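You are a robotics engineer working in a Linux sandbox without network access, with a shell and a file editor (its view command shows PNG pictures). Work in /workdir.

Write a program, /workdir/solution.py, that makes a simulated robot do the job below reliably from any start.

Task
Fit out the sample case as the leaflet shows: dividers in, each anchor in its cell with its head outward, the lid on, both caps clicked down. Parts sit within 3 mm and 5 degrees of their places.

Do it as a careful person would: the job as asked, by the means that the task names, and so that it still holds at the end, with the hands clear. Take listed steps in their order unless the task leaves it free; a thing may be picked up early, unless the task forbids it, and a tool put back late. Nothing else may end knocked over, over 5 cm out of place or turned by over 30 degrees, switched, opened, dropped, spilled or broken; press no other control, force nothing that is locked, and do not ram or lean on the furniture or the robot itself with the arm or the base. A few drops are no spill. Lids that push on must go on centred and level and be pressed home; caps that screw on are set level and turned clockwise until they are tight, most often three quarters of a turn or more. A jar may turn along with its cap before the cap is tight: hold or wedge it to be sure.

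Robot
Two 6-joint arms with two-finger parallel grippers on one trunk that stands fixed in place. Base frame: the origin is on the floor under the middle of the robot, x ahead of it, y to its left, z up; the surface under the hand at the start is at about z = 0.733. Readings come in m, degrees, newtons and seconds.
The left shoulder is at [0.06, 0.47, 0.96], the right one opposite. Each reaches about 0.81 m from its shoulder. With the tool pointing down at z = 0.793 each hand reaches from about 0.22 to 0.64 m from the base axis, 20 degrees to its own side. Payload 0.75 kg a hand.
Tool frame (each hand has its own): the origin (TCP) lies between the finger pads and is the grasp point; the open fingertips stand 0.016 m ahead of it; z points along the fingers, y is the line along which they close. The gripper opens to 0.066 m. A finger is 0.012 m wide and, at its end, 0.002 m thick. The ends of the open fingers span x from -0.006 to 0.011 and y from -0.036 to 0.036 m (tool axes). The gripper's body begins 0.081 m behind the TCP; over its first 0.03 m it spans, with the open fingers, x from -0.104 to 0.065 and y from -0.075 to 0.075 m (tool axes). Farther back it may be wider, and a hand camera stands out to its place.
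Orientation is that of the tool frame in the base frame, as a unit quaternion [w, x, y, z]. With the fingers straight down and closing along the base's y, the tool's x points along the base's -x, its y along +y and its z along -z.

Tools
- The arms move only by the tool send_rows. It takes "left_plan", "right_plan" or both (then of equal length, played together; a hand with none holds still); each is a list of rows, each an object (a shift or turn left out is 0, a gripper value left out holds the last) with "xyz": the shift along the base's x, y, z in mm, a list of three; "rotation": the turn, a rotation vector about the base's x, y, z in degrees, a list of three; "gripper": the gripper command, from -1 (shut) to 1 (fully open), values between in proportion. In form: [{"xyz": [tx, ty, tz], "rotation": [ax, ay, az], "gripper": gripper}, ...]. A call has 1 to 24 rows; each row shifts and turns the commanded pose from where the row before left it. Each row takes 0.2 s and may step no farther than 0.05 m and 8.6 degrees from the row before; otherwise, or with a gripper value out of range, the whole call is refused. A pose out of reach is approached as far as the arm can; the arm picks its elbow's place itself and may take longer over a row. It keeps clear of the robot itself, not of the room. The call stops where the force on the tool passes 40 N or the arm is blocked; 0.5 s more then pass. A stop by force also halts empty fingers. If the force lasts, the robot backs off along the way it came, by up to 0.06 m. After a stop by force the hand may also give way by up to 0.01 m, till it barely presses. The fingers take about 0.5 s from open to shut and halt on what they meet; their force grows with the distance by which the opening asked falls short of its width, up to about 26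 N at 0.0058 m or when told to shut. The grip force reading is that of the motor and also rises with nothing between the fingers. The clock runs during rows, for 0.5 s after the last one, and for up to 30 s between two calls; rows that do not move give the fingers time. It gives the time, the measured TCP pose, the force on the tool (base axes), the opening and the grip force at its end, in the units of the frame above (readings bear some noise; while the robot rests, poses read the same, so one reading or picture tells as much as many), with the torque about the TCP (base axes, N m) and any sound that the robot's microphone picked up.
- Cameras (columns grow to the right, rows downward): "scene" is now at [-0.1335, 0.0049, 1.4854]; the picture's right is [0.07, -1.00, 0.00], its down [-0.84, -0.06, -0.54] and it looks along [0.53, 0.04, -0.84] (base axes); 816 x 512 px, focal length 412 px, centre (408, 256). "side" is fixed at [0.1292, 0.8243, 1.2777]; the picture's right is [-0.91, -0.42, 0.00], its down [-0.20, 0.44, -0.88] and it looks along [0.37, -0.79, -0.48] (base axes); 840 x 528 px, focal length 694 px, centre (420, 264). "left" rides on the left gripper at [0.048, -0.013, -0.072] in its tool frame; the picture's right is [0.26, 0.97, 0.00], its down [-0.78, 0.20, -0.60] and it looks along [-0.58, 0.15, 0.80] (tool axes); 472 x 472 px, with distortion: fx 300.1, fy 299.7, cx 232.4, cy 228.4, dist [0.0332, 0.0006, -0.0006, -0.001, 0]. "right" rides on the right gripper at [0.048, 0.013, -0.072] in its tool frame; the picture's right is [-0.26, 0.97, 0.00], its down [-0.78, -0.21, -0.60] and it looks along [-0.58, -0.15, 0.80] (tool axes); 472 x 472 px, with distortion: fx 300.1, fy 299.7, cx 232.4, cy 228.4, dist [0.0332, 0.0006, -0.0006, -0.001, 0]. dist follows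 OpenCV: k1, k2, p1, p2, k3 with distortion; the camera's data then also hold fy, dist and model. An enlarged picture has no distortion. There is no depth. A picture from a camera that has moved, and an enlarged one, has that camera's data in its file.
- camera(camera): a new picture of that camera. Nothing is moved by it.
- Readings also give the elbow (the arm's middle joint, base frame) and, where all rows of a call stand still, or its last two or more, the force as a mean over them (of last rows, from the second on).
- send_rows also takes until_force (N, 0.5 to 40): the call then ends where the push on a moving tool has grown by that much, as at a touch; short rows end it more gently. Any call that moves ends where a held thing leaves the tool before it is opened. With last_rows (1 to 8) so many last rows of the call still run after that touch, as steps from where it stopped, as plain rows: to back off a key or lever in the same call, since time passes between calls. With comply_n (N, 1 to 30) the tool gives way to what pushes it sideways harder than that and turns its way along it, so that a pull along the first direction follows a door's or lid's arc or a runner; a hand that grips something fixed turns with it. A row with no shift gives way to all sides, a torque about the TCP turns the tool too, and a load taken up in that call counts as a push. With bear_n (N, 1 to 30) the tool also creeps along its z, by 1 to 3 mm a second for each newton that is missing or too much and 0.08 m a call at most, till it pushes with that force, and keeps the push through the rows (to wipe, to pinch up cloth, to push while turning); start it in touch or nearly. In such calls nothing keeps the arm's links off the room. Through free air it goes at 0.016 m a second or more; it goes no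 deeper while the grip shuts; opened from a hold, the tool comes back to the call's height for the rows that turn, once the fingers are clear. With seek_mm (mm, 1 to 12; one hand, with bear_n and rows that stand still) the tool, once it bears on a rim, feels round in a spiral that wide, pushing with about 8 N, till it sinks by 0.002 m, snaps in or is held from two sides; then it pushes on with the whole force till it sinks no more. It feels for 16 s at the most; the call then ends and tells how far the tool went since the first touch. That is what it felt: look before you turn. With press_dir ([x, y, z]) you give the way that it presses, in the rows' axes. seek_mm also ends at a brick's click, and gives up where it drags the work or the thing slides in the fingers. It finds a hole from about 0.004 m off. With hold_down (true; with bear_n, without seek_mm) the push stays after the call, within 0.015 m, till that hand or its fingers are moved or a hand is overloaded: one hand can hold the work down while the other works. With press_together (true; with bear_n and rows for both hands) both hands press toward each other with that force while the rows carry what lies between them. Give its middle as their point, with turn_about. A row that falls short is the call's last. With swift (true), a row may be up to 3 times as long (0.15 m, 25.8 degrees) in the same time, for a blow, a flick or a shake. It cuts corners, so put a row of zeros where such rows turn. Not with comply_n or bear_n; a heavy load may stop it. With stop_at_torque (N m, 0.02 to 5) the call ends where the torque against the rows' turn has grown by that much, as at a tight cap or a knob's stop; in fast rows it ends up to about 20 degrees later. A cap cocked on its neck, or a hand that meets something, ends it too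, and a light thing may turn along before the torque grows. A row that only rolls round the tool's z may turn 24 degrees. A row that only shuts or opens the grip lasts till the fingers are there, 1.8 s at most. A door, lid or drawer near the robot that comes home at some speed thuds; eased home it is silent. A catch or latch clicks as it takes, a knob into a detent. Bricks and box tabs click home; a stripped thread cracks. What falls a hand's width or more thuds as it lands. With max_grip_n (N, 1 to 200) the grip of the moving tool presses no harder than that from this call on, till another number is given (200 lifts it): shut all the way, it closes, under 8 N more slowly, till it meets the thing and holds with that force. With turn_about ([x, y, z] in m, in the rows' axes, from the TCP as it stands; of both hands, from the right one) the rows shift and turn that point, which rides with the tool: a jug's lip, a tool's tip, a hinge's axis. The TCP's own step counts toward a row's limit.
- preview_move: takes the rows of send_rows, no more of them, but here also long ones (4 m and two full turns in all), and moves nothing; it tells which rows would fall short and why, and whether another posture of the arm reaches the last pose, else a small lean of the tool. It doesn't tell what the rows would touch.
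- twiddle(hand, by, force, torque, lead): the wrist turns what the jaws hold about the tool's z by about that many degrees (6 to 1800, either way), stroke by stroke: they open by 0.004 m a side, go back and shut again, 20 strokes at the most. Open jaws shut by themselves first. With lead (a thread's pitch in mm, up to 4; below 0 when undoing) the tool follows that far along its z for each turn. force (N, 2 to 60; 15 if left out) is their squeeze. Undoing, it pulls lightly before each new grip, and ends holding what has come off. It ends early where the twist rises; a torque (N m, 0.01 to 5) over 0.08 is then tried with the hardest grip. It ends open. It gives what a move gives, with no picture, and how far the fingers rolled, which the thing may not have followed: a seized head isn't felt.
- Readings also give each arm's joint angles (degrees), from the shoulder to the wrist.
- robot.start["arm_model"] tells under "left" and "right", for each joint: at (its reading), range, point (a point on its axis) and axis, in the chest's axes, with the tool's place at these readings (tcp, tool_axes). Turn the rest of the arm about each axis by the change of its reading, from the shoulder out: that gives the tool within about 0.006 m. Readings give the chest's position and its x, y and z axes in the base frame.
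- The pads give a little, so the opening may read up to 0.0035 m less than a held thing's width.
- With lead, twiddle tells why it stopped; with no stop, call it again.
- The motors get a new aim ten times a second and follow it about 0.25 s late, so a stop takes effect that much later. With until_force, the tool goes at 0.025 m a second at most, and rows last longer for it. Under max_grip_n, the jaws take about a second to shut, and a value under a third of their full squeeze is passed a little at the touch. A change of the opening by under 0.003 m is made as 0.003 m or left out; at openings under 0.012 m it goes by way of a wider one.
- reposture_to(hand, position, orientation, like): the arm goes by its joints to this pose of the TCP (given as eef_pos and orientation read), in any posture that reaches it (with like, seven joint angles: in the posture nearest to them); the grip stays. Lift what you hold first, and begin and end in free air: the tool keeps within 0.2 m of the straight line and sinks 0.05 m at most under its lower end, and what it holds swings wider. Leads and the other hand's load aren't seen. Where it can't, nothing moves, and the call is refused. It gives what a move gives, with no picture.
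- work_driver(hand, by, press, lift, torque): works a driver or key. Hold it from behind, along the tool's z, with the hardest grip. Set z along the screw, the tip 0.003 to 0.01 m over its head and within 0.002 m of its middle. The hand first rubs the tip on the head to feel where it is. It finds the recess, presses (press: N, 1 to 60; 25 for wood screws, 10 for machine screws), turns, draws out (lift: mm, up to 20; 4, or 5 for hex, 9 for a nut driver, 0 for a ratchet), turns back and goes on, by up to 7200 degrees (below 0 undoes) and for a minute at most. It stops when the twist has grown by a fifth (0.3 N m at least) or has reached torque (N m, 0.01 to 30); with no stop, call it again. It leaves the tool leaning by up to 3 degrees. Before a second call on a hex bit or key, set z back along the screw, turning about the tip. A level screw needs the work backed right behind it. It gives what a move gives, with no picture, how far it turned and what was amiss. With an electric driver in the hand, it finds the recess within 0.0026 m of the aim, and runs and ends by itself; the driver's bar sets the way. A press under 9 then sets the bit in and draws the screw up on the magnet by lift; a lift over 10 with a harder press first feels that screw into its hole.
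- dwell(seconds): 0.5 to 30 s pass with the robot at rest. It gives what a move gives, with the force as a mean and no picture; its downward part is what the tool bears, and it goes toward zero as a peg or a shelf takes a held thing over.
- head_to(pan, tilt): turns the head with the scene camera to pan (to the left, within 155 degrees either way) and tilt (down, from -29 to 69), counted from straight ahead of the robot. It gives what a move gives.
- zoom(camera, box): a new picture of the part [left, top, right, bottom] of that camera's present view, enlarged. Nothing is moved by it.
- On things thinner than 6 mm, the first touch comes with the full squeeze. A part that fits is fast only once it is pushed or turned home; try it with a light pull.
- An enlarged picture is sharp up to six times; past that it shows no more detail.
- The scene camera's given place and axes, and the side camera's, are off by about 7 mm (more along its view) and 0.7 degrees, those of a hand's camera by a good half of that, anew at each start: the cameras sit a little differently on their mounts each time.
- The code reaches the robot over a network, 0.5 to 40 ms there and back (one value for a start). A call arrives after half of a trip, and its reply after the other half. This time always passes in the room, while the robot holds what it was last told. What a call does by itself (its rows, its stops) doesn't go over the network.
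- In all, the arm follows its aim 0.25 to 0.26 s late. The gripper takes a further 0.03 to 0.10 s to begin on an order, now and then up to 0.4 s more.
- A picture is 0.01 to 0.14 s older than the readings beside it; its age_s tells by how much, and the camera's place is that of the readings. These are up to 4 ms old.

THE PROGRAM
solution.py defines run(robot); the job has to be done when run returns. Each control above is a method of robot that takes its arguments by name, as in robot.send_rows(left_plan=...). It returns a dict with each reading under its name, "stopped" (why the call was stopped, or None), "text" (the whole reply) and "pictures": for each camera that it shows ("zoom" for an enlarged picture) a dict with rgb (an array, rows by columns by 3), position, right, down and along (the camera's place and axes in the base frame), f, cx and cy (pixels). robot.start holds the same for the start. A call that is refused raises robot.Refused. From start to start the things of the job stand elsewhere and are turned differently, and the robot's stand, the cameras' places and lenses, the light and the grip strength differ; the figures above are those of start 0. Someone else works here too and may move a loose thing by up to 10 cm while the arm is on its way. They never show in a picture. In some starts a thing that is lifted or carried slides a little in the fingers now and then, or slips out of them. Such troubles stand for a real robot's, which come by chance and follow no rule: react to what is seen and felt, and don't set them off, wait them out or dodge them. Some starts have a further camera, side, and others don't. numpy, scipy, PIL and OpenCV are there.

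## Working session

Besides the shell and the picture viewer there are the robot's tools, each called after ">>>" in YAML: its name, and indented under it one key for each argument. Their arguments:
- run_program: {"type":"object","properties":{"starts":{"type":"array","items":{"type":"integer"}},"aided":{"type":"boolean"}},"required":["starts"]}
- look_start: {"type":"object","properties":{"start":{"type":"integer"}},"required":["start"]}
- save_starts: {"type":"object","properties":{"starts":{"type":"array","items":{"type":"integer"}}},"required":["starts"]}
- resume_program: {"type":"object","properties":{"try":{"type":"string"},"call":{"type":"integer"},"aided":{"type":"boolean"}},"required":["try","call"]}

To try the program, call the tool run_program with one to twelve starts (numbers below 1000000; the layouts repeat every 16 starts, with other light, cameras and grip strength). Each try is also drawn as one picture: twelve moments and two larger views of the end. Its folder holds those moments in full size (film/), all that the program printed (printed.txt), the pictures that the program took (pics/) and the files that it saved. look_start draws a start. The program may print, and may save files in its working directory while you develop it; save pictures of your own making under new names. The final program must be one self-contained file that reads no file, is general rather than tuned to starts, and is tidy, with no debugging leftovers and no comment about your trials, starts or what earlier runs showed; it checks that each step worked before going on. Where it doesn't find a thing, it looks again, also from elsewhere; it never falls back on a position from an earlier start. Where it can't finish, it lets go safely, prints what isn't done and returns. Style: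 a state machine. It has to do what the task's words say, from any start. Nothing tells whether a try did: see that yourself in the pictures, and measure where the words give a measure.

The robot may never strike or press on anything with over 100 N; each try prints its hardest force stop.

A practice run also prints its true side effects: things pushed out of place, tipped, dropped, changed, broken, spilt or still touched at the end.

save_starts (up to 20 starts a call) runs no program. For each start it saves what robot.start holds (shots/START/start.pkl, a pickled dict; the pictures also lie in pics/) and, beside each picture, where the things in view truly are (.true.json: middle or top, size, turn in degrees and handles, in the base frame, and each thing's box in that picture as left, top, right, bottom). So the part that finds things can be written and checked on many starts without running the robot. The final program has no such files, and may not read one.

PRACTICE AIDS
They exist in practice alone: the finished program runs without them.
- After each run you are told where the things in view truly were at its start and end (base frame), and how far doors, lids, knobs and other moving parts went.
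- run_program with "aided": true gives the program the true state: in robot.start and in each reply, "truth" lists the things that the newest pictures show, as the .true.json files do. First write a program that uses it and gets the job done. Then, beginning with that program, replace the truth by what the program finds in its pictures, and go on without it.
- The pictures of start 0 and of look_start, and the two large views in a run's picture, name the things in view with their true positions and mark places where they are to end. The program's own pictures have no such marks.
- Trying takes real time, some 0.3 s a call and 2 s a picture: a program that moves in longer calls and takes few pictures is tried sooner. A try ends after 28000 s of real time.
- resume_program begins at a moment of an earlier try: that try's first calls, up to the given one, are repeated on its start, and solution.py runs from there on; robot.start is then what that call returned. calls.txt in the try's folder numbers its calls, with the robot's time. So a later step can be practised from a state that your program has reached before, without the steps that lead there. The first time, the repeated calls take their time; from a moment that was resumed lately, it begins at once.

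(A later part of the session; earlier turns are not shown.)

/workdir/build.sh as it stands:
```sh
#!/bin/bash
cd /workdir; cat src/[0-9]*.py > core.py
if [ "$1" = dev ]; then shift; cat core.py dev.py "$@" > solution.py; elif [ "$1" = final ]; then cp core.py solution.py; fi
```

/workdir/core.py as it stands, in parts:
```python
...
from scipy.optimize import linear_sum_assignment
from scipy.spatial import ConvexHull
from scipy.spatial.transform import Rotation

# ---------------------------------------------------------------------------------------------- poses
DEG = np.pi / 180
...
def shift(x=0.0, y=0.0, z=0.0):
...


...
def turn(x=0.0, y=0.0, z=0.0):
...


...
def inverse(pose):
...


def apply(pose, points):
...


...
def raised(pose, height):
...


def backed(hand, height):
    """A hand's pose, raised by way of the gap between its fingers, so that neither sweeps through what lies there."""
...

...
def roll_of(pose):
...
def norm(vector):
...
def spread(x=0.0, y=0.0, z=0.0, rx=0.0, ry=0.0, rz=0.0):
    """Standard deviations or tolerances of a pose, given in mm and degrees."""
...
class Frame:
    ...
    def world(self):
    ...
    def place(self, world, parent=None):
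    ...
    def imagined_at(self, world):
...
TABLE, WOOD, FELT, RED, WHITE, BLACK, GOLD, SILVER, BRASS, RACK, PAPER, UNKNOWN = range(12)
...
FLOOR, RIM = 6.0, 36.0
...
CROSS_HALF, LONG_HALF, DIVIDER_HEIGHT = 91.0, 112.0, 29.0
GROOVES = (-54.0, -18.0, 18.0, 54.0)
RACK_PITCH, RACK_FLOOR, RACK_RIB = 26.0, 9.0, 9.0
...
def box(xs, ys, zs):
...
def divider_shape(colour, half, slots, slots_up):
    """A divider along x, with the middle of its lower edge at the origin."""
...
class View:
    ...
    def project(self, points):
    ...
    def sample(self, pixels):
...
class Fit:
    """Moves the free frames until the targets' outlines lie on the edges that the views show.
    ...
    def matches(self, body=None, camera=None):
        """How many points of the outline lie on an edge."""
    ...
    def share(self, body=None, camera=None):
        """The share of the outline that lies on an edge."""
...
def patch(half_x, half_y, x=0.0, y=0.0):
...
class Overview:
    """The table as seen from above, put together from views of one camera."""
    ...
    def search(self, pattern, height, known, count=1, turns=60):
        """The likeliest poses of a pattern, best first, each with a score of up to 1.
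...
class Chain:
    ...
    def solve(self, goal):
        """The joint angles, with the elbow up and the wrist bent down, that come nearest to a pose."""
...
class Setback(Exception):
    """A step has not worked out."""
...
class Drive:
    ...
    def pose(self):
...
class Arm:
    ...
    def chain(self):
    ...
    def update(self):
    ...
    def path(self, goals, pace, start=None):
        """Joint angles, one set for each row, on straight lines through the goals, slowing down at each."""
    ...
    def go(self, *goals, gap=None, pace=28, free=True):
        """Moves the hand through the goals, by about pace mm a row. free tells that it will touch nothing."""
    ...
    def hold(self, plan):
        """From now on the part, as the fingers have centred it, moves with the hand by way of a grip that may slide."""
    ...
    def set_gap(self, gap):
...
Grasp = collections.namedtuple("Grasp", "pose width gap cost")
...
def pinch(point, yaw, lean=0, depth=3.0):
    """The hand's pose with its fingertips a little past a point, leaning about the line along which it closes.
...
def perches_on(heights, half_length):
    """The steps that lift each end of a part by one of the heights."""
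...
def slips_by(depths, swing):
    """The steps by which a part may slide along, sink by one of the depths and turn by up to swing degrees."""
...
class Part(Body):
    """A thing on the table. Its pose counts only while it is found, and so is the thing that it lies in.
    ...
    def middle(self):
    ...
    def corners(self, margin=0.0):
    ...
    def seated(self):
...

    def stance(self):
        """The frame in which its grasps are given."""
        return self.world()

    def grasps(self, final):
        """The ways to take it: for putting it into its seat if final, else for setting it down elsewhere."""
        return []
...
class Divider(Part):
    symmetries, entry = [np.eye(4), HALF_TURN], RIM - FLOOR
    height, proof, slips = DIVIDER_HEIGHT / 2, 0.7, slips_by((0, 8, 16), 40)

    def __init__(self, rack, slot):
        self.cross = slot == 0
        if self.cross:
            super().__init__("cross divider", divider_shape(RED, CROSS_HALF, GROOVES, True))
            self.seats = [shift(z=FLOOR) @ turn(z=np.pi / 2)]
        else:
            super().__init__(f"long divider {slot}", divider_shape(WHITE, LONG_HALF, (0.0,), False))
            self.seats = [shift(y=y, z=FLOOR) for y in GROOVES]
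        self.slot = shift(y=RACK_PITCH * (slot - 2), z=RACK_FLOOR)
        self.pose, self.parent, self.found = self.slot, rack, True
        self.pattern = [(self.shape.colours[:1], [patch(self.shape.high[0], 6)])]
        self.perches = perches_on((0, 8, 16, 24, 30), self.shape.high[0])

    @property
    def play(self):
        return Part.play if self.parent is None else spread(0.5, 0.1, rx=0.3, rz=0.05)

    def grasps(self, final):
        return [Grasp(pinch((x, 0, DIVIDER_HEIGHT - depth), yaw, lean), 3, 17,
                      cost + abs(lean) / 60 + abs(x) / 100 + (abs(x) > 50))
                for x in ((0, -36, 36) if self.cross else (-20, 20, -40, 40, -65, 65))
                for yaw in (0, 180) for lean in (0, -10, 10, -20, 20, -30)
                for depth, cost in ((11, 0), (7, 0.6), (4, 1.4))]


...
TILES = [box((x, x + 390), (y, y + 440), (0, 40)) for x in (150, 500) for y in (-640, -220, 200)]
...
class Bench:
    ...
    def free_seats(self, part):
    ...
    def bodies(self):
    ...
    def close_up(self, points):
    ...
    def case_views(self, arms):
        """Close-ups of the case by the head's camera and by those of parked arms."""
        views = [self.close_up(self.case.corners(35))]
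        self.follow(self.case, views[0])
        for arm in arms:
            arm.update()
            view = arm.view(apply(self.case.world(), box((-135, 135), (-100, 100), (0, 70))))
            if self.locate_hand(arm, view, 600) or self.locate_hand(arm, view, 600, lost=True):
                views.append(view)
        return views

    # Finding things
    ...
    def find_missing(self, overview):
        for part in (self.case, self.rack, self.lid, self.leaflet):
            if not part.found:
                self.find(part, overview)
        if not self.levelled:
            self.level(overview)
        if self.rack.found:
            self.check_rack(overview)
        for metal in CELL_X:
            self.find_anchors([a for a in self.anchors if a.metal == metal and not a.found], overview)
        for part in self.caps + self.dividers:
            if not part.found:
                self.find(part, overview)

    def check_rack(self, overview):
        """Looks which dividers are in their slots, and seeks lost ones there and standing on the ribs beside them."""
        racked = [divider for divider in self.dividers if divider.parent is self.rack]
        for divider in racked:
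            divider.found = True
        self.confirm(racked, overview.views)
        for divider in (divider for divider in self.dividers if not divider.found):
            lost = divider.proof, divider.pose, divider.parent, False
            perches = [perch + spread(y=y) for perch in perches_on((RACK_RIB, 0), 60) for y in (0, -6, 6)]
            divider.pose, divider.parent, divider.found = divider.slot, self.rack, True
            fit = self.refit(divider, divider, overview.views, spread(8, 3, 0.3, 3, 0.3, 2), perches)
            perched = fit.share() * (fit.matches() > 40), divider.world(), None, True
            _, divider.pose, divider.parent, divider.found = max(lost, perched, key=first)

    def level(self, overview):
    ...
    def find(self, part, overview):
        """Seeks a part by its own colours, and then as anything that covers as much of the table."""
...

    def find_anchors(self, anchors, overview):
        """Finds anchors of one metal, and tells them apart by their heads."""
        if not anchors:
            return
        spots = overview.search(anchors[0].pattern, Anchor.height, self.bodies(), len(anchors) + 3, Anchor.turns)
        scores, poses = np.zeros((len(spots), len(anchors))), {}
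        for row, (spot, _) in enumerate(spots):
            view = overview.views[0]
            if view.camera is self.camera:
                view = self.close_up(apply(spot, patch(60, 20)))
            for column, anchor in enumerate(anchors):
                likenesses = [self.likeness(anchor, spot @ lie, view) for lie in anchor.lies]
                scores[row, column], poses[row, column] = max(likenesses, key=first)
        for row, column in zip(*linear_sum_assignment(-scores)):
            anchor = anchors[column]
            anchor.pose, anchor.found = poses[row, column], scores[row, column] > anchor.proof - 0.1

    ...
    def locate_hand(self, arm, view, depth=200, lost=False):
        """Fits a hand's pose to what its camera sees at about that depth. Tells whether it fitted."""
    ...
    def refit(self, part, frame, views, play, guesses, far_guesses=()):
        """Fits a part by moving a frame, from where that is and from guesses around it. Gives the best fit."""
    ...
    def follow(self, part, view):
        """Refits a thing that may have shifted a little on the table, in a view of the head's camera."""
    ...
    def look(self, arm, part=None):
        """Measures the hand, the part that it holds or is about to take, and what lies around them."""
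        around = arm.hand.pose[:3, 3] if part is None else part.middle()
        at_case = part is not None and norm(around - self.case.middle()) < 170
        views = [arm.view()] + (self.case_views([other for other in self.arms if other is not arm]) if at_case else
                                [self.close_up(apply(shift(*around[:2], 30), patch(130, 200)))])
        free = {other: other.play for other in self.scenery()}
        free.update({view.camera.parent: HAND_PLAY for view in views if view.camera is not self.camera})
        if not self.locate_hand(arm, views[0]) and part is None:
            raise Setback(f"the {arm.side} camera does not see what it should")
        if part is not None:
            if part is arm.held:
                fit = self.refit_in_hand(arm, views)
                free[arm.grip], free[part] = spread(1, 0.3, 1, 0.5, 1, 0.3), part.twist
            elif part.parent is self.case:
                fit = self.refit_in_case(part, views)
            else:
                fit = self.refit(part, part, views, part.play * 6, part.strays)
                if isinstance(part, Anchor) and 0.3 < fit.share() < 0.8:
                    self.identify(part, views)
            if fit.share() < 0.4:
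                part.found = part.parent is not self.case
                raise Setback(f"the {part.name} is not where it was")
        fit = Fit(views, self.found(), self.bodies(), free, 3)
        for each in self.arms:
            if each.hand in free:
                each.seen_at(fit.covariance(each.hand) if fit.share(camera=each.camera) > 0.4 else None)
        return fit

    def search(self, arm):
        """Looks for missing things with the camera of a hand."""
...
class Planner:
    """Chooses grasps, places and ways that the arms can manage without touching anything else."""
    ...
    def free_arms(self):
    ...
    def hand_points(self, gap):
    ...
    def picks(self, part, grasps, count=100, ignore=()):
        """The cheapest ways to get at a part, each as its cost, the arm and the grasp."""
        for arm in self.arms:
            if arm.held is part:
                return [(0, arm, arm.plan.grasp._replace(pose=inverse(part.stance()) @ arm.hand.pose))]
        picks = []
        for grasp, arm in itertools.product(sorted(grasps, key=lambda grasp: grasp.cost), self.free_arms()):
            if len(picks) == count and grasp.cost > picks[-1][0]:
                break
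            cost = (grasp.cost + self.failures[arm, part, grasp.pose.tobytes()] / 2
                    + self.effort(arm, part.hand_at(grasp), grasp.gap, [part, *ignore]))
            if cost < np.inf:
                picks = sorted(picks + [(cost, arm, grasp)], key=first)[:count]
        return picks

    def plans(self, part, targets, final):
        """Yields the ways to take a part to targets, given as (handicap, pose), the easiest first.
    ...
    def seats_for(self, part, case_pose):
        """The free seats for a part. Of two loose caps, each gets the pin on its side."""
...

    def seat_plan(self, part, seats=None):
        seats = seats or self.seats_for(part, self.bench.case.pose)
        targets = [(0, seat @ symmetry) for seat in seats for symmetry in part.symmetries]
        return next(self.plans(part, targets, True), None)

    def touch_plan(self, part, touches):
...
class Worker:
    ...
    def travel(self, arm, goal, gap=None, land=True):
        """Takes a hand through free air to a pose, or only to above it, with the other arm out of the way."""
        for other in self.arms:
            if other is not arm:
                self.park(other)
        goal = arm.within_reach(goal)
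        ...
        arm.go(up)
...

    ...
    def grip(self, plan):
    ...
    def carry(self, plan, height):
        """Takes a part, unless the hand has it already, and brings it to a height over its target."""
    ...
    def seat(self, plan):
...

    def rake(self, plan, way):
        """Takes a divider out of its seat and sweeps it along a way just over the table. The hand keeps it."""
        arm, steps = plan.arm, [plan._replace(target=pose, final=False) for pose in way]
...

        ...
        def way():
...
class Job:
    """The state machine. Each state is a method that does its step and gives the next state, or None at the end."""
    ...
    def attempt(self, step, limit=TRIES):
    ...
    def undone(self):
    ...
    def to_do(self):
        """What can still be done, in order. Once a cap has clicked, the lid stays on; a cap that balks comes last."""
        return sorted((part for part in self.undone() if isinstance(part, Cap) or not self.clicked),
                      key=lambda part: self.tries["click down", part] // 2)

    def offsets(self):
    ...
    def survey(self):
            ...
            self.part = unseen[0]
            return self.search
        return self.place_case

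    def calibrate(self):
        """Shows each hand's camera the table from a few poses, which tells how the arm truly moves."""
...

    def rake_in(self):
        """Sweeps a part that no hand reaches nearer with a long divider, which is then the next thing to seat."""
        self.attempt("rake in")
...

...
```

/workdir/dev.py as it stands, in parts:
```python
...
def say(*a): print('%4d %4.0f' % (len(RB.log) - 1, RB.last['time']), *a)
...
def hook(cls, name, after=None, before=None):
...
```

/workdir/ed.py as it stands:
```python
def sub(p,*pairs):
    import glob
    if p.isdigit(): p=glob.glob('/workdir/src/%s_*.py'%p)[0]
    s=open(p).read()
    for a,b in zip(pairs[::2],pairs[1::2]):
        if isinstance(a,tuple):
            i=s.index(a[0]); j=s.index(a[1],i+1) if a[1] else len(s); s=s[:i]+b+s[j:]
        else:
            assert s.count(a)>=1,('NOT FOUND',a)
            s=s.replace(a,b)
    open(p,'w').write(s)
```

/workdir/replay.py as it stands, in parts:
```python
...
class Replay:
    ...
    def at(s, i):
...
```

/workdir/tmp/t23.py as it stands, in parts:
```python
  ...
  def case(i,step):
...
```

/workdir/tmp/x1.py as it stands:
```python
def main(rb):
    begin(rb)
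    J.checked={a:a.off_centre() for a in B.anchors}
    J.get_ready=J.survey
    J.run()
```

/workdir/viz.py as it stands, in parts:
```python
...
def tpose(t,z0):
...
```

```bash
cd /workdir && sed -n '1,/^class Fit/p' src/30_vision.py; ls runs/047_start157/pics | wc -l;  ./py tmp/t90.py 047_start157 429 2>&1 | tail -22 | head -9
```

```text
# --------------------------------------------------------------------------------------------- vision

# Per colour, counted from the table's green: mean log(red / green), log(blue / green) and log(brightness),
# their standard deviations, and the correlation of the first two.
PALETTE = np.array([
    [0.00, 0.00, -0.10, 0.032, 0.042, 0.35, -0.45],
    [0.46, -0.29, -0.42, 0.065, 0.080, 0.40, -0.3],
    [0.04, 0.29, -0.70, 0.045, 0.060, 0.35, -0.6],
    [1.00, -0.08, -0.55, 0.200, 0.070, 0.40, -0.2],
    [0.15, 0.025, -0.05, 0.040, 0.040, 0.45, -0.4],
    [0.12, 0.10, -1.05, 0.045, 0.055, 0.30, -0.3],
    [0.27, -0.14, 0.00, 0.070, 0.070, 0.40, -0.5],
    [0.085, 0.12, 0.15, 0.045, 0.045, 0.38, 0.1],
    [0.45, -0.93, -0.45, 0.140, 0.250, 0.45, -0.7],
    [0.335, -0.215, -0.75, 0.045, 0.055, 0.35, -0.4],
    [0.11, 0.07, 0.35, 0.045, 0.050, 0.35, -0.3],
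])
# In the case's narrow cells there is deep shade, and the metals mirror the wood.
CELL_PALETTE = PALETTE.copy()
CELL_PALETTE[[FELT, WHITE, GOLD, SILVER]] = [
    [0.14, 0.16, -1.80, 0.070, 0.080, 0.45, -0.6],
    [0.19, 0.03, -0.60, 0.050, 0.040, 0.30, -0.4],
    [0.62, -0.55, -0.45, 0.090, 0.120, 0.35, -0.7],
    [0.30, -0.10, -0.20, 0.110, 0.120, 0.35, -0.85],
]
# The lid's pane lays a grey veil over what is behind it.
PANE_PALETTE = PALETTE.copy()
PANE_PALETTE[[TABLE, WOOD, FELT, RED, WHITE, GOLD, SILVER, BRASS, RACK]] = [
    [0.03, 0.08, -0.25, 0.045, 0.045, 0.25, -0.3],
    [0.20, 0.02, -0.38, 0.050, 0.050, 0.22, -0.5],
    [0.09, 0.10, -0.52, 0.030, 0.045, 0.18, -0.5],
    [0.43, 0.04, -0.20, 0.120, 0.045, 0.25, 0.0],
    [0.08, 0.08, -0.10, 0.030, 0.045, 0.35, -0.5],
    [0.18, -0.05, -0.05, 0.040, 0.055, 0.25, -0.5],
    [0.03, 0.12, 0.20, 0.040, 0.055, 0.30, -0.5],
    [0.27, -0.20, -0.30, 0.060, 0.150, 0.25, -0.5],
    [0.20, 0.00, -0.35, 0.050, 0.055, 0.25, -0.5],
]
EDGE_MARGIN = 3  # pixels from an edge at which the colours of its sides are read
EDGE_DOUBT = 2.2, 1.1  # in pixels and in mm, for a point whose neighbours share its errors
CLOSE_RANGE = 140.0  # nearer to a camera than this, a misfit of a pixel counts for less
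MIRROR_DEPTH = 6  # pixels along its outline in which silver may mirror the table


def tints(rgb):
    """log(red / green), log(blue / green) and log(brightness)."""
    logs = np.log(rgb + 8.0)
    return np.stack([logs[..., 0] - logs[..., 1], logs[..., 2] - logs[..., 1],
                     np.log(rgb.mean(axis=-1) + 8.0)], axis=-1)


def unlikeness(tint, colour):
    """The squared distance of tints from a row of a palette, in standard deviations."""
    model = colour.astype(np.float32)
    z, rho = (tint - model[..., :3]) / model[..., 3:6], model[..., 6]
    return (z[..., 0] ** 2 - 2 * rho * z[..., 0] * z[..., 1] + z[..., 1] ** 2) / (1 - rho ** 2) + z[..., 2] ** 2


class Camera(Frame):
    """A camera's frame (x right, y down, z ahead) and the tint in which it sees the table."""

    def __init__(self, name, picture, pose, parent=None):
        super().__init__(pose, parent)
        self.name, self.f = name, picture["f"]
        self.centre = np.array([picture["cx"], picture["cy"]])
        self.size = np.array(picture["rgb"].shape[1::-1])
        self.first_tint = self.last_tint = None

    def table_tint(self, rgb):
        """In the first picture, the commonest of the greenest tints; later on, the one that is nearest to the last."""
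        tint = tints(cv2.resize(rgb, None, fx=0.125, fy=0.125, interpolation=cv2.INTER_AREA)).reshape(-1, 3)
        tint = tint[tint[:, 2] >= min(np.log(45), tint[:, 2].max())]
        purple, guess = tint[:, 0] + tint[:, 1], self.last_tint
        if guess is None:
            guesses = tint[purple < np.percentile(purple, 5) + 0.06][::8]
            counts = (np.linalg.norm(guesses[:, None, :2] - tint[:, :2], axis=2) < 0.02).sum(axis=1)
            self.first_tint = guess = guesses[np.argmax(counts)]
        tint = tint[np.abs(purple - self.first_tint[:2].sum()) < 0.09]
        for radius in (0.05, 0.03):
            near = np.linalg.norm(tint[:, :2] - guess[:2], axis=1) < radius
            if near.sum() > 60:
                guess = np.median(tint[near], axis=0)
        self.last_tint = guess
        return guess

    def box_around(self, points):
        """The part of the camera's full view that holds the points, or None if they are out of view."""
        local = apply(inverse(self.world()), points)
        pixels = local[:, :2] / np.maximum(local[:, 2:], 10) * self.f + self.centre
        low, high = np.maximum(pixels.min(axis=0), 0), np.minimum(pixels.max(axis=0), self.size)
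        if np.any(high <= low):
            return None
        half = self.size * np.max(np.r_[(high - low) / self.size, 1 / 6]) / 2
        middle = np.clip((low + high) / 2, half, self.size - half)
        return [int(round(v)) for v in np.r_[middle - half, middle + half]]


def given_pose(picture):
    """The camera's pose in the base frame, as the robot tells it."""
    axes = np.column_stack([picture["right"], picture["down"], picture["along"]])
    return pose_of(np.array(picture["position"]) * 1000, Rotation.from_matrix(axes).as_matrix())


class View:
    """A picture without distortion, and the camera that took it."""

    def __init__(self, camera, picture):
        self.camera, self.f = camera, picture["f"]
        self.centre = np.array([picture["cx"], picture["cy"]]) - 0.5
        self.rgb = cv2.GaussianBlur(np.asarray(picture["rgb"], np.float32), (0, 0), 0.7)
        self.size = np.array(self.rgb.shape[1::-1])
        self.table_tint = camera.table_tint(self.rgb)

    def tints(self, rgb):
        return tints(rgb) - self.table_tint.astype(np.float32)

    def pixels(self, local):
        return local[..., :2] / np.maximum(local[..., 2:], 1e-3) * self.f + self.centre

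    def project(self, points):
        return self.pixels(apply(inverse(self.camera.world()), points))

    def scale_at(self, body):
        """About how many pixels a mm of a body takes up."""
        return self.f / max(norm(body.world()[:3, 3] - self.camera.world()[:3, 3]), 90)

    def rays(self, pixels):
        return np.column_stack([(pixels - self.centre) / self.f, np.ones(len(pixels))])

    def contains(self, pixels, margin=0):
        return np.all((pixels >= margin) & (pixels <= self.size - 1 - margin), axis=-1)

    def sample(self, pixels):
        pixels = pixels.astype(np.float32)
        return cv2.remap(self.rgb, pixels[..., 0], pixels[..., 1], cv2.INTER_LINEAR, borderMode=cv2.BORDER_REPLICATE)

    def cast(self, pixels, bodies):
        """The depth and the colour that the models predict at the pixels, and whether that lies behind a pane."""
        rays, eye = self.rays(pixels), self.camera.world()
        depth, colour, pane_depth = np.full(len(rays), np.inf), np.full(len(rays), TABLE), np.inf
        for body in bodies:
            local = inverse(body.world()) @ eye
            its_depth, its_colour = body.shape.hit(local[:3, 3], rays @ local[:3, :3].T)
            nearer = its_depth < depth
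            depth[nearer], colour[nearer] = its_depth[nearer], its_colour[nearer]
            if body.pane:
                pane_depth = body.pane.hit(local[:3, 3], rays @ local[:3, :3].T)[0]
        return depth, colour, pane_depth < depth

    def mismatch(self, body, points, bodies):
        """The share of some points in and around a body that are hidden, or show the table for it or it for that."""
        local = apply(inverse(self.camera.world()), points)
        pixels, own = self.pixels(local), body.shape.colours[0]
        tint = self.tints(self.sample(pixels[None]))[0]
        bare = unlikeness(tint, PALETTE[TABLE]) < unlikeness(tint, PALETTE[own])
        hidden = ~self.contains(pixels) | (self.cast(pixels, [b for b in bodies if b is not body])[0] < local[:, 2])
        return np.mean(hidden | (self.cast(pixels, [body])[1] == np.where(bare, own, TABLE)))

    def silhouette(self, body, count):
        """Points spread along the silhouettes of a body's pieces (camera frame), and their outward normals."""
        shape, local = body.shape, inverse(self.camera.world()) @ body.world()
        facing = shape.planes @ inverse(local)[:, 3] > 0
        edges = shape.edges[facing[shape.edges[:, 2]] != facing[shape.edges[:, 3]]]
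        a, b = apply(local, shape.points[edges[:, 0]]), apply(local, shape.points[edges[:, 1]])
        across = np.cross(a, b)
        across *= -np.sign(np.sum(across * apply(local, shape.middles[edges[:, 4]]), axis=1))[:, None]
        low, high = (5 - self.centre) / self.f, (self.size - 6 - self.centre) / self.f
        walls = np.array([[1, 0, -low[0]], [0, 1, -low[1]], [-1, 0, high[0]], [0, -1, high[1]]])
        at_a, rate = a @ walls.T, (b - a) @ walls.T + 1e-12
        begin = np.maximum(np.where(rate > 0, -at_a / rate, 0).max(axis=1), 0)
        end = np.minimum(np.where(rate < 0, -at_a / rate, 1).min(axis=1), 1)
        seen = end > begin
        a, b, across = (a + (b - a) * begin[:, None])[seen], (a + (b - a) * end[:, None])[seen], across[seen]
        lengths = np.linalg.norm(self.pixels(b) - self.pixels(a), axis=1)
        spacing, ends = max(3.0, lengths.sum() / count), np.cumsum(lengths)
        marks = np.arange(spacing / 2, lengths.sum() - 1e-6, spacing)
        edge = np.searchsorted(ends, marks)
        share = ((ends[edge] - marks) / lengths[edge])[:, None]
        weight_a, weight_b = share / a[edge, 2:], (1 - share) / b[edge, 2:]
        normals = across[edge, :2] / (np.linalg.norm(across[edge, :2], axis=1, keepdims=True) + 1e-12)
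        return (a[edge] * weight_a + b[edge] * weight_b) / (weight_a + weight_b), normals


class Outline:
    """The places where a view should show a body's edge, and the matching edges that it shows near them."""

    def __init__(self, view, body, bodies, reach):
        self.view, self.body, self.reach = view, body, int(np.ceil(reach))
        local, normals = view.silhouette(body, 1600 if len(body.shape.pieces) > 20 else 450)
        pixels = view.pixels(local)
        probes = [pixels + normals * offset for offset in (-EDGE_MARGIN, 0.4, EDGE_MARGIN + 1)]
        depth, colour, veiled = (v.reshape(3, -1) for v in view.cast(np.vstack(probes), bodies))
        keep = ((depth[1] > local[:, 2] * (1 - 2 / view.f) - 0.5) & (colour[1] == colour[2])
                & (colour[0] != colour[2]) & np.isin(colour[0], body.shape.colours) & np.all(colour != UNKNOWN, axis=0))
        self.points = apply(inverse(body.world()) @ view.camera.world(), local[keep])
        self.pixels, self.normals = pixels[keep], normals[keep]
        self.colours, self.veiled = colour[::2, keep, None], veiled[::2, keep, None, None]
        self.count = int(keep.sum())
        self.offsets, self.quality = self.find_edges() if self.count else (None, None)
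        self.misfit = np.full(self.count, np.inf)

    def find_edges(self):
        """Along each normal, the offsets of the three likeliest edges, and how likely they are."""
        margin, depth = EDGE_MARGIN, MIRROR_DEPTH if SILVER in self.body.shape.colours else 0
        steps = np.arange(-self.reach - margin - depth, self.reach + margin + 1)
        line = self.pixels[:, None] + steps[None, :, None] * self.normals[:, None]
        along = (self.normals[:, ::-1] * [1, -1])[:, None]
        rgb = np.mean([self.view.sample(line + along * k) for k in (-1.5, 0, 1.5)], axis=0)
        tint = self.view.tints(rgb)
        plain, in_cell = (unlikeness(tint, np.where(self.veiled, PANE_PALETTE[self.colours], palette[self.colours]))
                          for palette in (PALETTE, CELL_PALETTE))
        as_inside, as_outside = np.minimum(plain, in_cell + 2)
        inward = 1 / (1 + ((as_inside + 3) / (as_outside + 3)) ** 2)
        within, without = inward / (1 + (as_inside / 30) ** 2), (1 - inward) / (1 + (as_outside / 30) ** 2)
        match = (np.max([within[:, k:k + 2 * self.reach + 1] for k in range(depth + 1)], axis=0)
                 * without[:, depth + 2 * margin:])
        change = rgb[:, depth + 2:] - rgb[:, depth:-2]
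        change = np.linalg.norm(change - 0.7 * change.mean(axis=2, keepdims=True), axis=2)
        before, here, after = (change[:, margin - 1 + k:change.shape[1] - margin + 1 + k] for k in (-1, 0, 1))
        score = match * ((here >= before) & (here > after)) * here / (here + 6)
        best = np.argsort(-score, axis=1)[:, :3]
        fraction = (after - before) / (2 * np.maximum(2 * here - before - after, 1e-6))
        return best - self.reach + np.take_along_axis(fraction, best, 1), np.take_along_axis(score, best, 1)

    def common_shift(self):
        """The offsets along the normals under the one shift in the picture that suits the most edges."""
        width = max(1.5, self.reach / 7)
        steps = np.arange(-7, 8) * self.reach / 7
        shifts = np.array([s for s in itertools.product(steps, steps) if norm(s) <= self.reach + 0.1])
        offsets = shifts @ self.normals.T
        votes = (self.quality / (1 + ((self.offsets - offsets[..., None]) / width) ** 2)).max(axis=2).sum(axis=1)
        return offsets[np.argmax(votes * (1 - 0.15 * np.linalg.norm(shifts, axis=1) / self.reach))]

    def equations(self, frames, width, expected=0.0):
        """The misfits in pixels, their weights, and how they change with small motions of the frames."""
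        view, eye = self.view, self.view.camera.world()
        world = apply(self.body.world(), self.points)
        local = apply(inverse(eye), world)
        misfits = self.offsets - np.sum((view.pixels(local) - self.pixels) * self.normals, axis=1)[:, None]
        weights = self.quality * (self.quality > 0.08) / (1 + ((misfits.T - expected).T / width) ** 2) ** 2
        pick = np.arange(self.count), weights.argmax(axis=1)
        self.misfit = np.where(weights[pick] > 0, misfits[pick] * np.minimum(local[:, 2] / CLOSE_RANGE, 1), np.inf)
        slope = np.column_stack([self.normals, -np.sum(self.normals * local[:, :2], axis=1) / local[:, 2]])
        slope = (slope * view.f / local[:, 2:]) @ eye[:3, :3].T
        rows = np.zeros((self.count, 6 * len(frames)))
        for i, frame in enumerate(frames):
            sign = (frame in self.body.lineage()) - (frame in view.camera.lineage())
            if sign:
                pose = frame.world()
                rows[:, 6 * i:6 * i + 3] = sign * slope @ pose[:3, :3]
                rows[:, 6 * i + 3:6 * i + 6] = sign * np.cross(world - pose[:3, 3], slope) @ pose[:3, :3]
        variance = EDGE_DOUBT[0] ** 2 + (EDGE_DOUBT[1] * view.scale_at(self.body)) ** 2
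        return misfits[pick], weights[pick] / variance, rows


class Fit:
0
[8, 74, 158, 223, 429, 480, 531, 582, 633]
[('cross divider', True, 'case'), ('long divider 1', True, 'case'), ('long divider 2', True, 'case'), ('long divider 3', False, None), ('long divider 4', True, 'rack')]
{'name': 'red cross divider', 'centre': [0.377, 0.02, 0.754], 'size': [0.182, 0.003, 0.029], 'yaw': -170.0, 'tilt': 0, 'foot_top_z': [0.739, 0.768]}
{'name': 'white long divider', 'centre': [0.324, 0.011, 0.754], 'size': [0.224, 0.003, 0.029], 'yaw': -80.0, 'tilt': 0, 'foot_top_z': [0.739, 0.768]}
{'name': 'white long divider', 'centre': [0.359, 0.017, 0.754], 'size': [0.224, 0.003, 0.029], 'yaw': -80.0, 'tilt': 0, 'foot_top_z': [0.739, 0.768]}
{'name': 'white long divider', 'centre': [0.44, -0.293, 0.754], 'size': [0.224, 0.003, 0.029], 'yaw': -88.0, 'tilt': 90, 'foot_top_z': [0.752, 0.755]}
{'name': 'white long divider', 'centre': [0.481, -0.287, 0.757], 'size': [0.224, 0.003, 0.029], 'yaw': -87.0, 'tilt': 0, 'foot_top_z': [0.742, 0.771]}
rack [ 433.05 -290.38   -0.  ] -87.61947345259635
0.4910705089569092ls: cannot access 'runs/047_start157/pics': No such file or directory
```

```bash
cd /workdir && cat > tmp/e1.py <<'EOF'
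from ed import sub
sub('70', '''    def stance(self):
        """The frame in which its grasps are given."""
        return self.world()

    def grasps(self, final):
        """The ways''', '''    def toppled(self):
        """Whether it lies so that it takes both hands to stand it up."""
        return False

    def stance(self):
        """The frame in which its grasps are given."""
        return self.world()

    def grasps(self, final):
        """The ways''',
'''    height, proof, slips = DIVIDER_HEIGHT / 2, 0.7, slips_by((0, 8, 16), 40)

    def __init__(self, rack, slot):
        self.cross = slot == 0
        if self.cross:
            super().__init__("cross divider", divider_shape(RED, CROSS_HALF, GROOVES, True))
            self.seats = [shift(z=FLOOR) @ turn(z=np.pi / 2)]
        else:
            super().__init__(f"long divider {slot}", divider_shape(WHITE, LONG_HALF, (0.0,), False))
            self.seats = [shift(y=y, z=FLOOR) for y in GROOVES]
        self.slot = shift(y=RACK_PITCH * (slot - 2), z=RACK_FLOOR)
        self.pose, self.parent, self.found = self.slot, rack, True
''', '''    height, proof, slips = DIVIDER_HEIGHT / 2, 0.6, slips_by((0, 8, 16), 40)

    def __init__(self, rack, slot):
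        self.cross = slot == 0
        if self.cross:
            super().__init__("cross divider", divider_shape(RED, CROSS_HALF, GROOVES, True))
            self.seats = [shift(z=FLOOR) @ turn(z=np.pi / 2)]
            self.slotted_line = box(range(-62, 63), [0], [DIVIDER_HEIGHT - 7])
        else:
            super().__init__(f"long divider {slot}", divider_shape(WHITE, LONG_HALF, (0.0,), False))
            self.seats = [shift(y=y, z=FLOOR) for y in GROOVES]
            self.slotted_line = box(range(-8, 9), [0], [7])
        self.pose, self.parent, self.found = shift(y=RACK_PITCH * (slot - 2), z=RACK_FLOOR), rack, True
''',
'''        return Part.play if self.parent is None else spread(0.5, 0.1, rx=0.3, rz=0.05)

    def grasps(self, final):
        return [Grasp(pinch((x, 0, DIVIDER''', '''        return spread(0.5, 0.1, rx=0.3, rz=0.05) if isinstance(self.parent, Part) else spread(*[0.5] * 6)

    def toppled(self):
        return abs(self.world()[2, 1]) > 0.8

    def grasps(self, final):
        return self.edge_grasps() if self.toppled() else self.face_grasps()

    def edge_grasps(self):
        face = shift(z=self.height) @ turn(x=-np.sign(self.world()[2, 1]) * np.pi / 2)
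        depths = {x: np.clip(apply(self.world() @ face, (x, 0, 0.5))[2], 2, 6) for x in (-48, 48, -70, 70, -25, 25)}
        return [Grasp(face @ pinch((x, 0, 0), yaw, lean, depth), DIVIDER_HEIGHT, gap, cost + abs(lean) / 30)
                for x, depth in depths.items() for yaw in (0, 180) for lean in (0, -10, 10, -20, 20)
                for gap, cost in ((44, 0), (36, 0.5))]

    def face_grasps(self):
        return [Grasp(pinch((x, 0, DIVIDER''')

sub('80', '''        views = [self.close_up(self.case.corners(35))]
        self.follow(self.case, views[0])
        for arm in arms:
            arm.update()
            view = arm.view(apply(self.case.world(), box((-135, 135), (-100, 100), (0, 70))))
            if self.locate_hand(arm, view, 600) or self.locate_hand(arm, view, 600, lost=True):
                views.append(view)
        return views
''', '''        view = self.close_up(self.case.corners(35))
        self.follow(self.case, view)
        return [view, *self.side_views(arms, apply(self.case.world(), box((-135, 135), (-100, 100), (0, 70))))]

    def side_views(self, arms, points):
        for arm in (arm for arm in arms if arm.calibrated):
            arm.update()
            view = arm.view(points)
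            if self.locate_hand(arm, view, 600) or self.locate_hand(arm, view, 600, lost=True):
                yield view
''',
'''        for part in self.caps + self.dividers:
            if not part.found:
                self.find(part, overview)

    def check_rack(self, overview):
        """Looks which dividers are in their slots, and seeks lost ones there and standing on the ribs beside them."""
''', '''        for cap in (cap for cap in self.caps if not cap.found):
            self.find(cap, overview)
        for divider in (divider for divider in self.dividers if not divider.found):
            self.find_divider(divider, overview)

    def check_rack(self, overview):
        """Looks which dividers are in their slots."""
''',
'''        for divider in (divider for divider in self.dividers if not divider.found):
            lost = divider.proof, divider.pose, divider.parent, False
            perches = [perch + spread(y=y) for perch in perches_on((RACK_RIB, 0), 60) for y in (0, -6, 6)]
            divider.pose, divider.parent, divider.found = divider.slot, self.rack, True
            fit = self.refit(divider, divider, overview.views, spread(8, 3, 0.3, 3, 0.3, 2), perches)
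            perched = fit.share() * (fit.matches() > 40), divider.world(), None, True
            _, divider.pose, divider.parent, divider.found = max(lost, perched, key=first)
''', '',
'''    def find_anchors(self, anchors, overview):
''', '''    def find_divider(self, divider, overview):
        """Seeks a lost divider, which may stand, lean or lie on anything. It takes several cameras to tell how."""
        known = [body for body in self.bodies() if body not in (self.rack, self.case)]
        results = [(divider.proof, divider.pose, divider.parent, False)]
        for spot, _ in overview.search(divider.pattern, divider.height, known, 2, divider.turns):
            spot, area = raised(spot, divider.height), apply(spot, box((-140, 140), (-60, 60), (0, 40)))
            views = [self.close_up(area), *self.side_views(self.arms, area)]
            sight = (overview.views[0].camera.world() - spot)[:3, 3]
            for rise, roll in itertools.product((0, -12, 20), (0, -45, 45, 90)):
                divider.place(shift(*sight * rise / sight[2]) @ spot @ turn(x=roll * DEG) @ shift(z=-divider.height))
                for reach in (12, 12, 4):
                    fit = Fit(views, [divider], self.bodies() + [divider], {divider: divider.play * 16}, reach)
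                results.append((fit.share() * (fit.matches() > 80), divider.pose, None, True))
        _, divider.pose, divider.parent, divider.found = max(results, key=first)
        if divider.found and divider.toppled():
            self.find_slots(divider)

    def find_slots(self, divider):
        """Turns a toppled divider's frame over if its slots show along the other edge."""
        def contrast(pose):
            return view.sample(view.project(apply(pose, [divider.slotted_line]))).std(axis=1).sum()

        view = self.close_up(divider.corners())
        divider.pose = max(divider.pose, divider.pose @ shift(z=DIVIDER_HEIGHT) @ turn(x=np.pi), key=contrast)

    def find_anchors(self, anchors, overview):
''',
'''        around = arm.hand.pose[:3, 3] if part is None else part.middle()
''', '''        around = np.r_[arm.hand.pose[:2, 3], 30] if part is None else part.middle()
''', 'apply(shift(*around[:2], 30), patch(130, 200))', 'apply(shift(*around), patch(130, 200))')

sub('85', '''            if arm.held is part:
                return [(0, arm, arm.plan.grasp._replace(pose=inverse(part.stance()) @ arm.hand.pose))]
        picks = []
        for grasp, arm in itertools.product(sorted(grasps, key=lambda grasp: grasp.cost), self.free_arms()):
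''', '''            if part.parent is arm.grip:
                return [(0, arm, arm.plan.grasp._replace(pose=inverse(part.stance()) @ arm.hand.pose))]
        picks, arms = [], [arm for arm in self.arms if arm.held in (None, part)]
        for grasp, arm in itertools.product(sorted(grasps, key=lambda grasp: grasp.cost), arms):
''',
'''    def seat_plan(self, part, seats=None):
        seats = seats or self.seats_for(part, self.bench.case.pose)
        targets = [(0, seat @ symmetry) for seat in seats for symmetry in part.symmetries]
        return next(self.plans(part, targets, True), None)
''', '''    def seat_plans(self, part, seats=None):
        seats = seats or self.seats_for(part, self.bench.case.pose)
        return self.plans(part, [(0, seat @ symmetry) for seat in seats for symmetry in part.symmetries], True)

    def seat_plan(self, part, seats=None):
        return next(self.seat_plans(part, seats), None)

    def handover_plans(self, divider):
        """How one hand holds a toppled divider out aslant by its edges, and how the other takes it to its seat."""
        poses = [(0, shift(x, 0, 210) @ turn(x=roll * DEG) @ symmetry)
                 for x in (310, 380) for roll in (-45, 45) for symmetry in divider.symmetries]
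        for offer in self.plans(divider, poses, False):
            if offer.target[1, 2] * offer.arm.sign < 0:
                with divider.imagined_at(offer.target):
                    for take in self.seat_plans(divider):
                        if take.arm is not offer.arm and self.hands_apart(offer.grasp, take.grasp):
                            return offer, take
        raise Setback(f"no hand can stand the {divider.name} up")

    def hands_apart(self, grasp, other):
        points = apply(inverse(grasp.pose) @ other.pose, self.hand_points(other.gap))
        return cdist(points, self.hand_points(grasp.gap)).min() > 35
''')
sub('10', 'from scipy.spatial import ConvexHull\n', 'from scipy.spatial import ConvexHull\nfrom scipy.spatial.distance import cdist\n')

sub('88', '''        """Takes a hand through free air to a pose, or only to above it, with the other arm out of the way."""
        for other in self.arms:
''', '''        """Takes a hand through free air to a pose, or only to above it, with an idle arm out of the way."""
        for other in self.planner.free_arms():
''',
'''    def rake(self, plan, way):
''', '''    def hand_over(self, offer, take):
        """One hand holds a part out and the other takes it. Whichever is left without it backs off."""
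        self.carry(offer, 0)
        leaving = take
        try:
            self.grip(take)
            take.arm.hold(take)
            leaving, offer.arm.plan = offer, None
        finally:
            leaving.arm.set_gap(leaving.grasp.width + 16)
            leaving.arm.go(backed(leaving.arm.hand.pose, 45), pace=8, free=False)

    def rake(self, plan, way):
''')

sub('90', '''        """What can still be done, in order. Once a cap has clicked, the lid stays on; a cap that balks comes last."""
        return sorted((part for part in self.undone() if isinstance(part, Cap) or not self.clicked),
                      key=lambda part: self.tries["click down", part] // 2)
''', '''        """What can still be done, in order. Once a cap has clicked, the lid stays on.

        A long divider that has fallen and a cap that balks come last of their kinds.
        """
        def rank(part):
            fallen = part in self.bench.dividers[1:] and part.parent is None
            return (Divider, Anchor, Lid, Cap).index(type(part)), fallen + self.tries["click down", part] // 2

        return sorted((part for part in self.undone() if isinstance(part, Cap) or not self.clicked), key=rank)
''',
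'''            return self.search
        if isinstance(self.part, (Anchor, Lid))''', '''            return self.search
        if self.part.toppled():
            return self.stand_up
        if isinstance(self.part, (Anchor, Lid))''',
'''    def rake_in(self):
''', '''    def stand_up(self):
        self.attempt("stand up", 4)
        self.worker.hand_over(*self.planner.handover_plans(self.part))
        return self.fit_part

    def rake_in(self):
''')
EOF
./py tmp/e1.py; ./build.sh; cat > tmp/t91.py <<'EOF'
import sys; sys.path.insert(0,'/workdir')
from replay import *
import time
R=Replay('runs/072_start341')
b=R.at(402); b.levelled=True
for a in b.arms: a.update()
ov=Overview([b.close_up(t) for t in TILES], b.table)
d=b.dividers[3]; P=Planner(b)
def show(tag):
    t0=time.time()
    try:
        o,t=P.handover_plans(d)
        ha=o.target@o.grasp.pose; hb=o.target@t.grasp.pose
        print(tag,'A',o.arm.side,o.grasp.pose[:3,3].round(),o.grasp.gap,o.grasp.cost,'at',o.target[:3,3],'B',t.grasp.pose[:3,3].round(),'%.2f'%t.grasp.cost,'xA',ha[:3,0].round(1),'xB',hb[:3,0].round(1),'qA',(o.arm.chain.solve(ha)/DEG).round(),'qB',(t.arm.chain.solve(hb)/DEG).round(),'%.1fs'%(time.time()-t0))
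    except Setback as e: print(tag,e,len(P.picks(d,d.grasps(False))),'%.1fs'%(time.time()-t0))
d.found=True
for k in (-1,1):
    d.place(b.rack.pose@shift(0.9,14.5,19.5)@turn(x=k*np.pi/2)@shift(z=-14.5)); show('rack+nb %d'%k)
d4=b.dividers[4]; d4.pose,d4.parent=b.free_seats(d4)[0],b.case
for k in (-1,1):
    d.place(b.rack.pose@shift(0.9,14.5,19.5)@turn(x=k*np.pi/2)@shift(z=-14.5)); show('rack %d'%k)
    d.place(b.rack.pose@shift(0,-95,1.5)@turn(x=k*np.pi/2)@shift(z=-14.5)); show('table %d'%k)
    d.place(b.case.pose@shift(0,30,37.5)@turn(z=0.3)@turn(x=k*np.pi/2)@shift(z=-14.5)); show('case %d'%k)
EOF
./py tmp/t91.py
```

```text
rack+nb -1 A right [-20. -10.  14.] 36 0.5 at [310.   0. 210.] B [50. -0. 28.] 0.73 xA [-1.  0.  0.] xB [-0.9  0.2  0.2] qA [ 57.  14. 103.  46.  30.  26.] qB [42. 30. 78. 48. 70. 11.] 1.0s
rack+nb 1 A right [-30.  10.  14.] 36 0.5 at [310.   0. 210.] B [48. -0. 30.] 0.57 xA [-1.  0. -0.] xB [1.  0.1 0.1] qA [51. 19. 95. 46. 36. 23.] qB [  62.    7.  113.   31.   20. -146.] 1.1s
rack -1 A right [-20. -10.  14.] 44 0.0 at [310.   0. 210.] B [50. -0. 28.] 0.73 xA [-1.  0.  0.] xB [-0.9  0.2  0.2] qA [ 57.  14. 103.  46.  30.  26.] qB [42. 30. 78. 48. 70. 11.] 0.9s
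table -1 A right [-30. -14.  15.] 36 0.5 at [310.   0. 210.] B [48. -0. 30.] 0.57 xA [1. 0. 0.] xB [-1.   0.1  0.1] qA [  57.   12.  104.   46.   30. -154.] qB [44. 24. 87. 47. 56. 11.] 0.9s
case -1 A left [-30. -10.  15.] 44 0.0 at [310.   0. 210.] B [48. -0. 30.] 0.57 xA [-1.  0.  0.] xB [ 1.  -0.1  0.1] qA [51. 20. 93. 43. 41. 18.] qB [  63.    5.  114.   31.   16. -137.] 0.9s
rack 1 A right [20. 10. 14.] 44 0.0 at [310.   0. 210.] B [-50.   0.  28.] 0.73 xA [-1.  0. -0.] xB [-0.9  0.2  0.2] qA [ 57.  14. 103.  46.  30.  26.] qB [42. 30. 78. 48. 70. 11.] 0.9s
table 1 A right [-30.  14.  14.] 36 0.5 at [310.   0. 210.] B [48. -0. 30.] 0.57 xA [-1.  0. -0.] xB [1.  0.1 0.1] qA [51. 18. 96. 46. 36. 23.] qB [  62.    7.  113.   31.   20. -146.] 1.0s
case 1 A left [-20.  10.  15.] 44 0.0 at [310.   0. 210.] B [50. -0. 28.] 0.73 xA [-1.  0. -0.] xB [-0.9 -0.2  0.2] qA [ 57.  15. 101.  43.  35.  20.] qB [42. 28. 82. 52. 65. 15.] 0.8s
```

```bash
cd /workdir && sed -i 's/self.hand_points(grasp.gap)).min() > 35/self.hand_points(grasp.gap)).min() > 48/' src/85_plans.py && ./build.sh && ./py tmp/t91.py | cut -c1-150 && cat > tmp/x3.py <<'EOF'
def _tr(d):
    T=RB.whites if 'long' in d.name else [RB.truth.get('red cross divider')]
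    C=tpose(RB.truth['wooden sample case']); C[2,3]=RB.truth['wooden sample case']['foot_top_z'][0]*1000
    me=apply(inverse(B.case.world()),d.middle()); t=min(T,key=lambda t:norm((inverse(C)@tpose(t))[:3,3]-me))
    return 'true-me',((inverse(C)@tpose(t))[:3,3]-me).round(1),'tilt',t.get('tilt')
def _ds(d): return (d.name,d.found,d.middle().round(1),'roll %.0f pitch %.0f'%(roll_of(d.world())/DEG,np.arcsin(d.world()[2,0])/DEG),*_tr(d))
hook(Bench,'find_divider',after=lambda s,r,d,o:say('FINDDIV',*_ds(d)))
hook(Worker,'hand_over',before=lambda s,o,t:say('HANDOVER',o.arm.side,o.grasp.pose[:3,3].round(),o.grasp.gap,o.target[:3,3],t.grasp.pose[:3,3].round()),after=lambda s,r,o,t:say('HANDED',*_ds(o.part)))
hook(Worker,'grip',after=lambda s,r,p:say('GRIPPED',*_ds(p.part)) if isinstance(p.part,Divider) else None)
_choose=Job.choose
def _ch(s):
    if all(d.seated() for d in s.bench.dividers): say('DIVIDERS DONE'); return None
    return _choose(s)
Job.choose=_ch
EOF
./py mkres.py 072_start341 401; ./build.sh dev tmp/common.py tmp/res.py tmp/x1.py tmp/x3.py
```

```text
rack+nb -1 A right [-20. -10.  14.] 36 0.5 at [310.   0. 210.] B [73. -0. 30.] 1.82 xA [-1.  0.  0.] xB [-1.   0.1  0.1] qA [ 57.  14. 103.  46.  30. 
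rack+nb 1 A right [-30.  10.  14.] 36 0.5 at [310.   0. 210.] B [42.  0. 32.] 0.90 xA [-1.  0. -0.] xB [-0.9 -0.4 -0.4] qA [51. 19. 95. 46. 36. 23.] q
rack -1 A right [-20. -10.  14.] 44 0.0 at [310.   0. 210.] B [73. -0. 30.] 1.82 xA [-1.  0.  0.] xB [-1.   0.1  0.1] qA [ 57.  14. 103.  46.  30.  26
table -1 A right [-30. -14.  15.] 36 0.5 at [310.   0. 210.] B [50. -0. 28.] 0.73 xA [1. 0. 0.] xB [-0.9  0.2  0.2] qA [  57.   12.  104.   46.   30. 
case -1 A left [-30. -10.  15.] 44 0.0 at [310.   0. 210.] B [42.  0. 32.] 0.90 xA [-1.  0.  0.] xB [-0.9  0.4 -0.4] qA [51. 20. 93. 43. 41. 18.] qB [
rack 1 A right [20. 10. 14.] 44 0.0 at [310.   0. 210.] B [-73.   0.  30.] 1.82 xA [-1.  0. -0.] xB [-1.   0.1  0.1] qA [ 57.  14. 103.  46.  30.  26.
table 1 A right [-30.  14.  14.] 36 0.5 at [310.   0. 210.] B [42.  0. 32.] 0.90 xA [-1.  0. -0.] xB [-0.9 -0.4 -0.4] qA [51. 18. 96. 46. 36. 23.] qB 
case 1 A left [-20.  10.  15.] 44 0.0 at [310.   0. 210.] B [73. -0. 30.] 1.82 xA [-1.  0. -0.] xB [-1.  -0.1  0.1] qA [ 57.  15. 101.  43.  35.  20.]
```

>>> resume_program:
  try: "072_start341"
  call: 401
  aided: true

```text
start 341: the program ran to its end; ended at 710 s after 129 calls; force stops 0; side effects: none; picture: runs/073_start341/film.png
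truly, at the start (base frame, m): wooden sample case middle [0.495, 0.01, 0.759], turned -89.0 degrees; red cross divider middle [0.309, -0.305, 0.758], turned -87.0 degrees; white long divider middle [0.335, -0.304, 0.758], turned -87.0 degrees; white long divider middle [0.361, -0.303, 0.758], turned -87.0 degrees; white long divider middle [0.387, -0.301, 0.758], turned -87.0 degrees; white long divider middle [0.413, -0.3, 0.758], turned -87.0 degrees; gold countersunk anchor middle [0.537, 0.35, 0.744], turned 99.0 degrees; gold stud anchor middle [0.402, 0.216, 0.744], turned 81.0 degrees; gold dome anchor middle [0.587, 0.365, 0.745], turned -90.0 degrees; gold hook anchor middle [0.475, 0.229, 0.745], turned 89.0 degrees; gold eye anchor middle [0.33, 0.405, 0.745], turned 89.0 degrees; silver countersunk anchor middle [0.419, 0.413, 0.744], turned -92.0 degrees; silver stud anchor middle [0.581, 0.219, 0.744], turned 98.0 degrees; silver dome anchor middle [0.347, 0.147, 0.745], turned -87.0 degrees; silver hook anchor middle [0.527, 0.234, 0.745], turned -90.0 degrees; silver eye anchor middle [0.47, 0.364, 0.745], turned 87.0 degrees
truly, at the end (base frame, m): wooden sample case middle [0.344, 0.041, 0.759], turned -89.0 degrees; red cross divider middle [0.344, 0.041, 0.755], turned 1.0 degrees; white long divider middle [0.29, 0.04, 0.755], turned -89.0 degrees; white long divider middle [0.326, 0.041, 0.755], turned -89.0 degrees; white long divider middle [0.398, 0.042, 0.755], turned 91.0 degrees; white long divider middle [0.362, 0.041, 0.755], turned -89.0 degrees; gold countersunk anchor middle [0.537, 0.35, 0.744], turned 99.0 degrees; gold stud anchor middle [0.375, 0.25, 0.744], turned -10.0 degrees; gold dome anchor middle [0.587, 0.365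, 0.745], turned -90.0 degrees; gold hook anchor middle [0.475, 0.229, 0.745], turned 89.0 degrees; gold eye anchor middle [0.33, 0.405, 0.745], turned 89.0 degrees; silver countersunk anchor middle [0.419, 0.413, 0.744], turned -92.0 degrees; silver stud anchor middle [0.581, 0.219, 0.744], turned 98.0 degrees; silver dome anchor middle [0.366, 0.311, 0.745], turned 3.0 degrees; silver hook anchor middle [0.527, 0.234, 0.745], turned -90.0 degrees; silver eye anchor middle [0.47, 0.364, 0.745], turned 87.0 degrees
```

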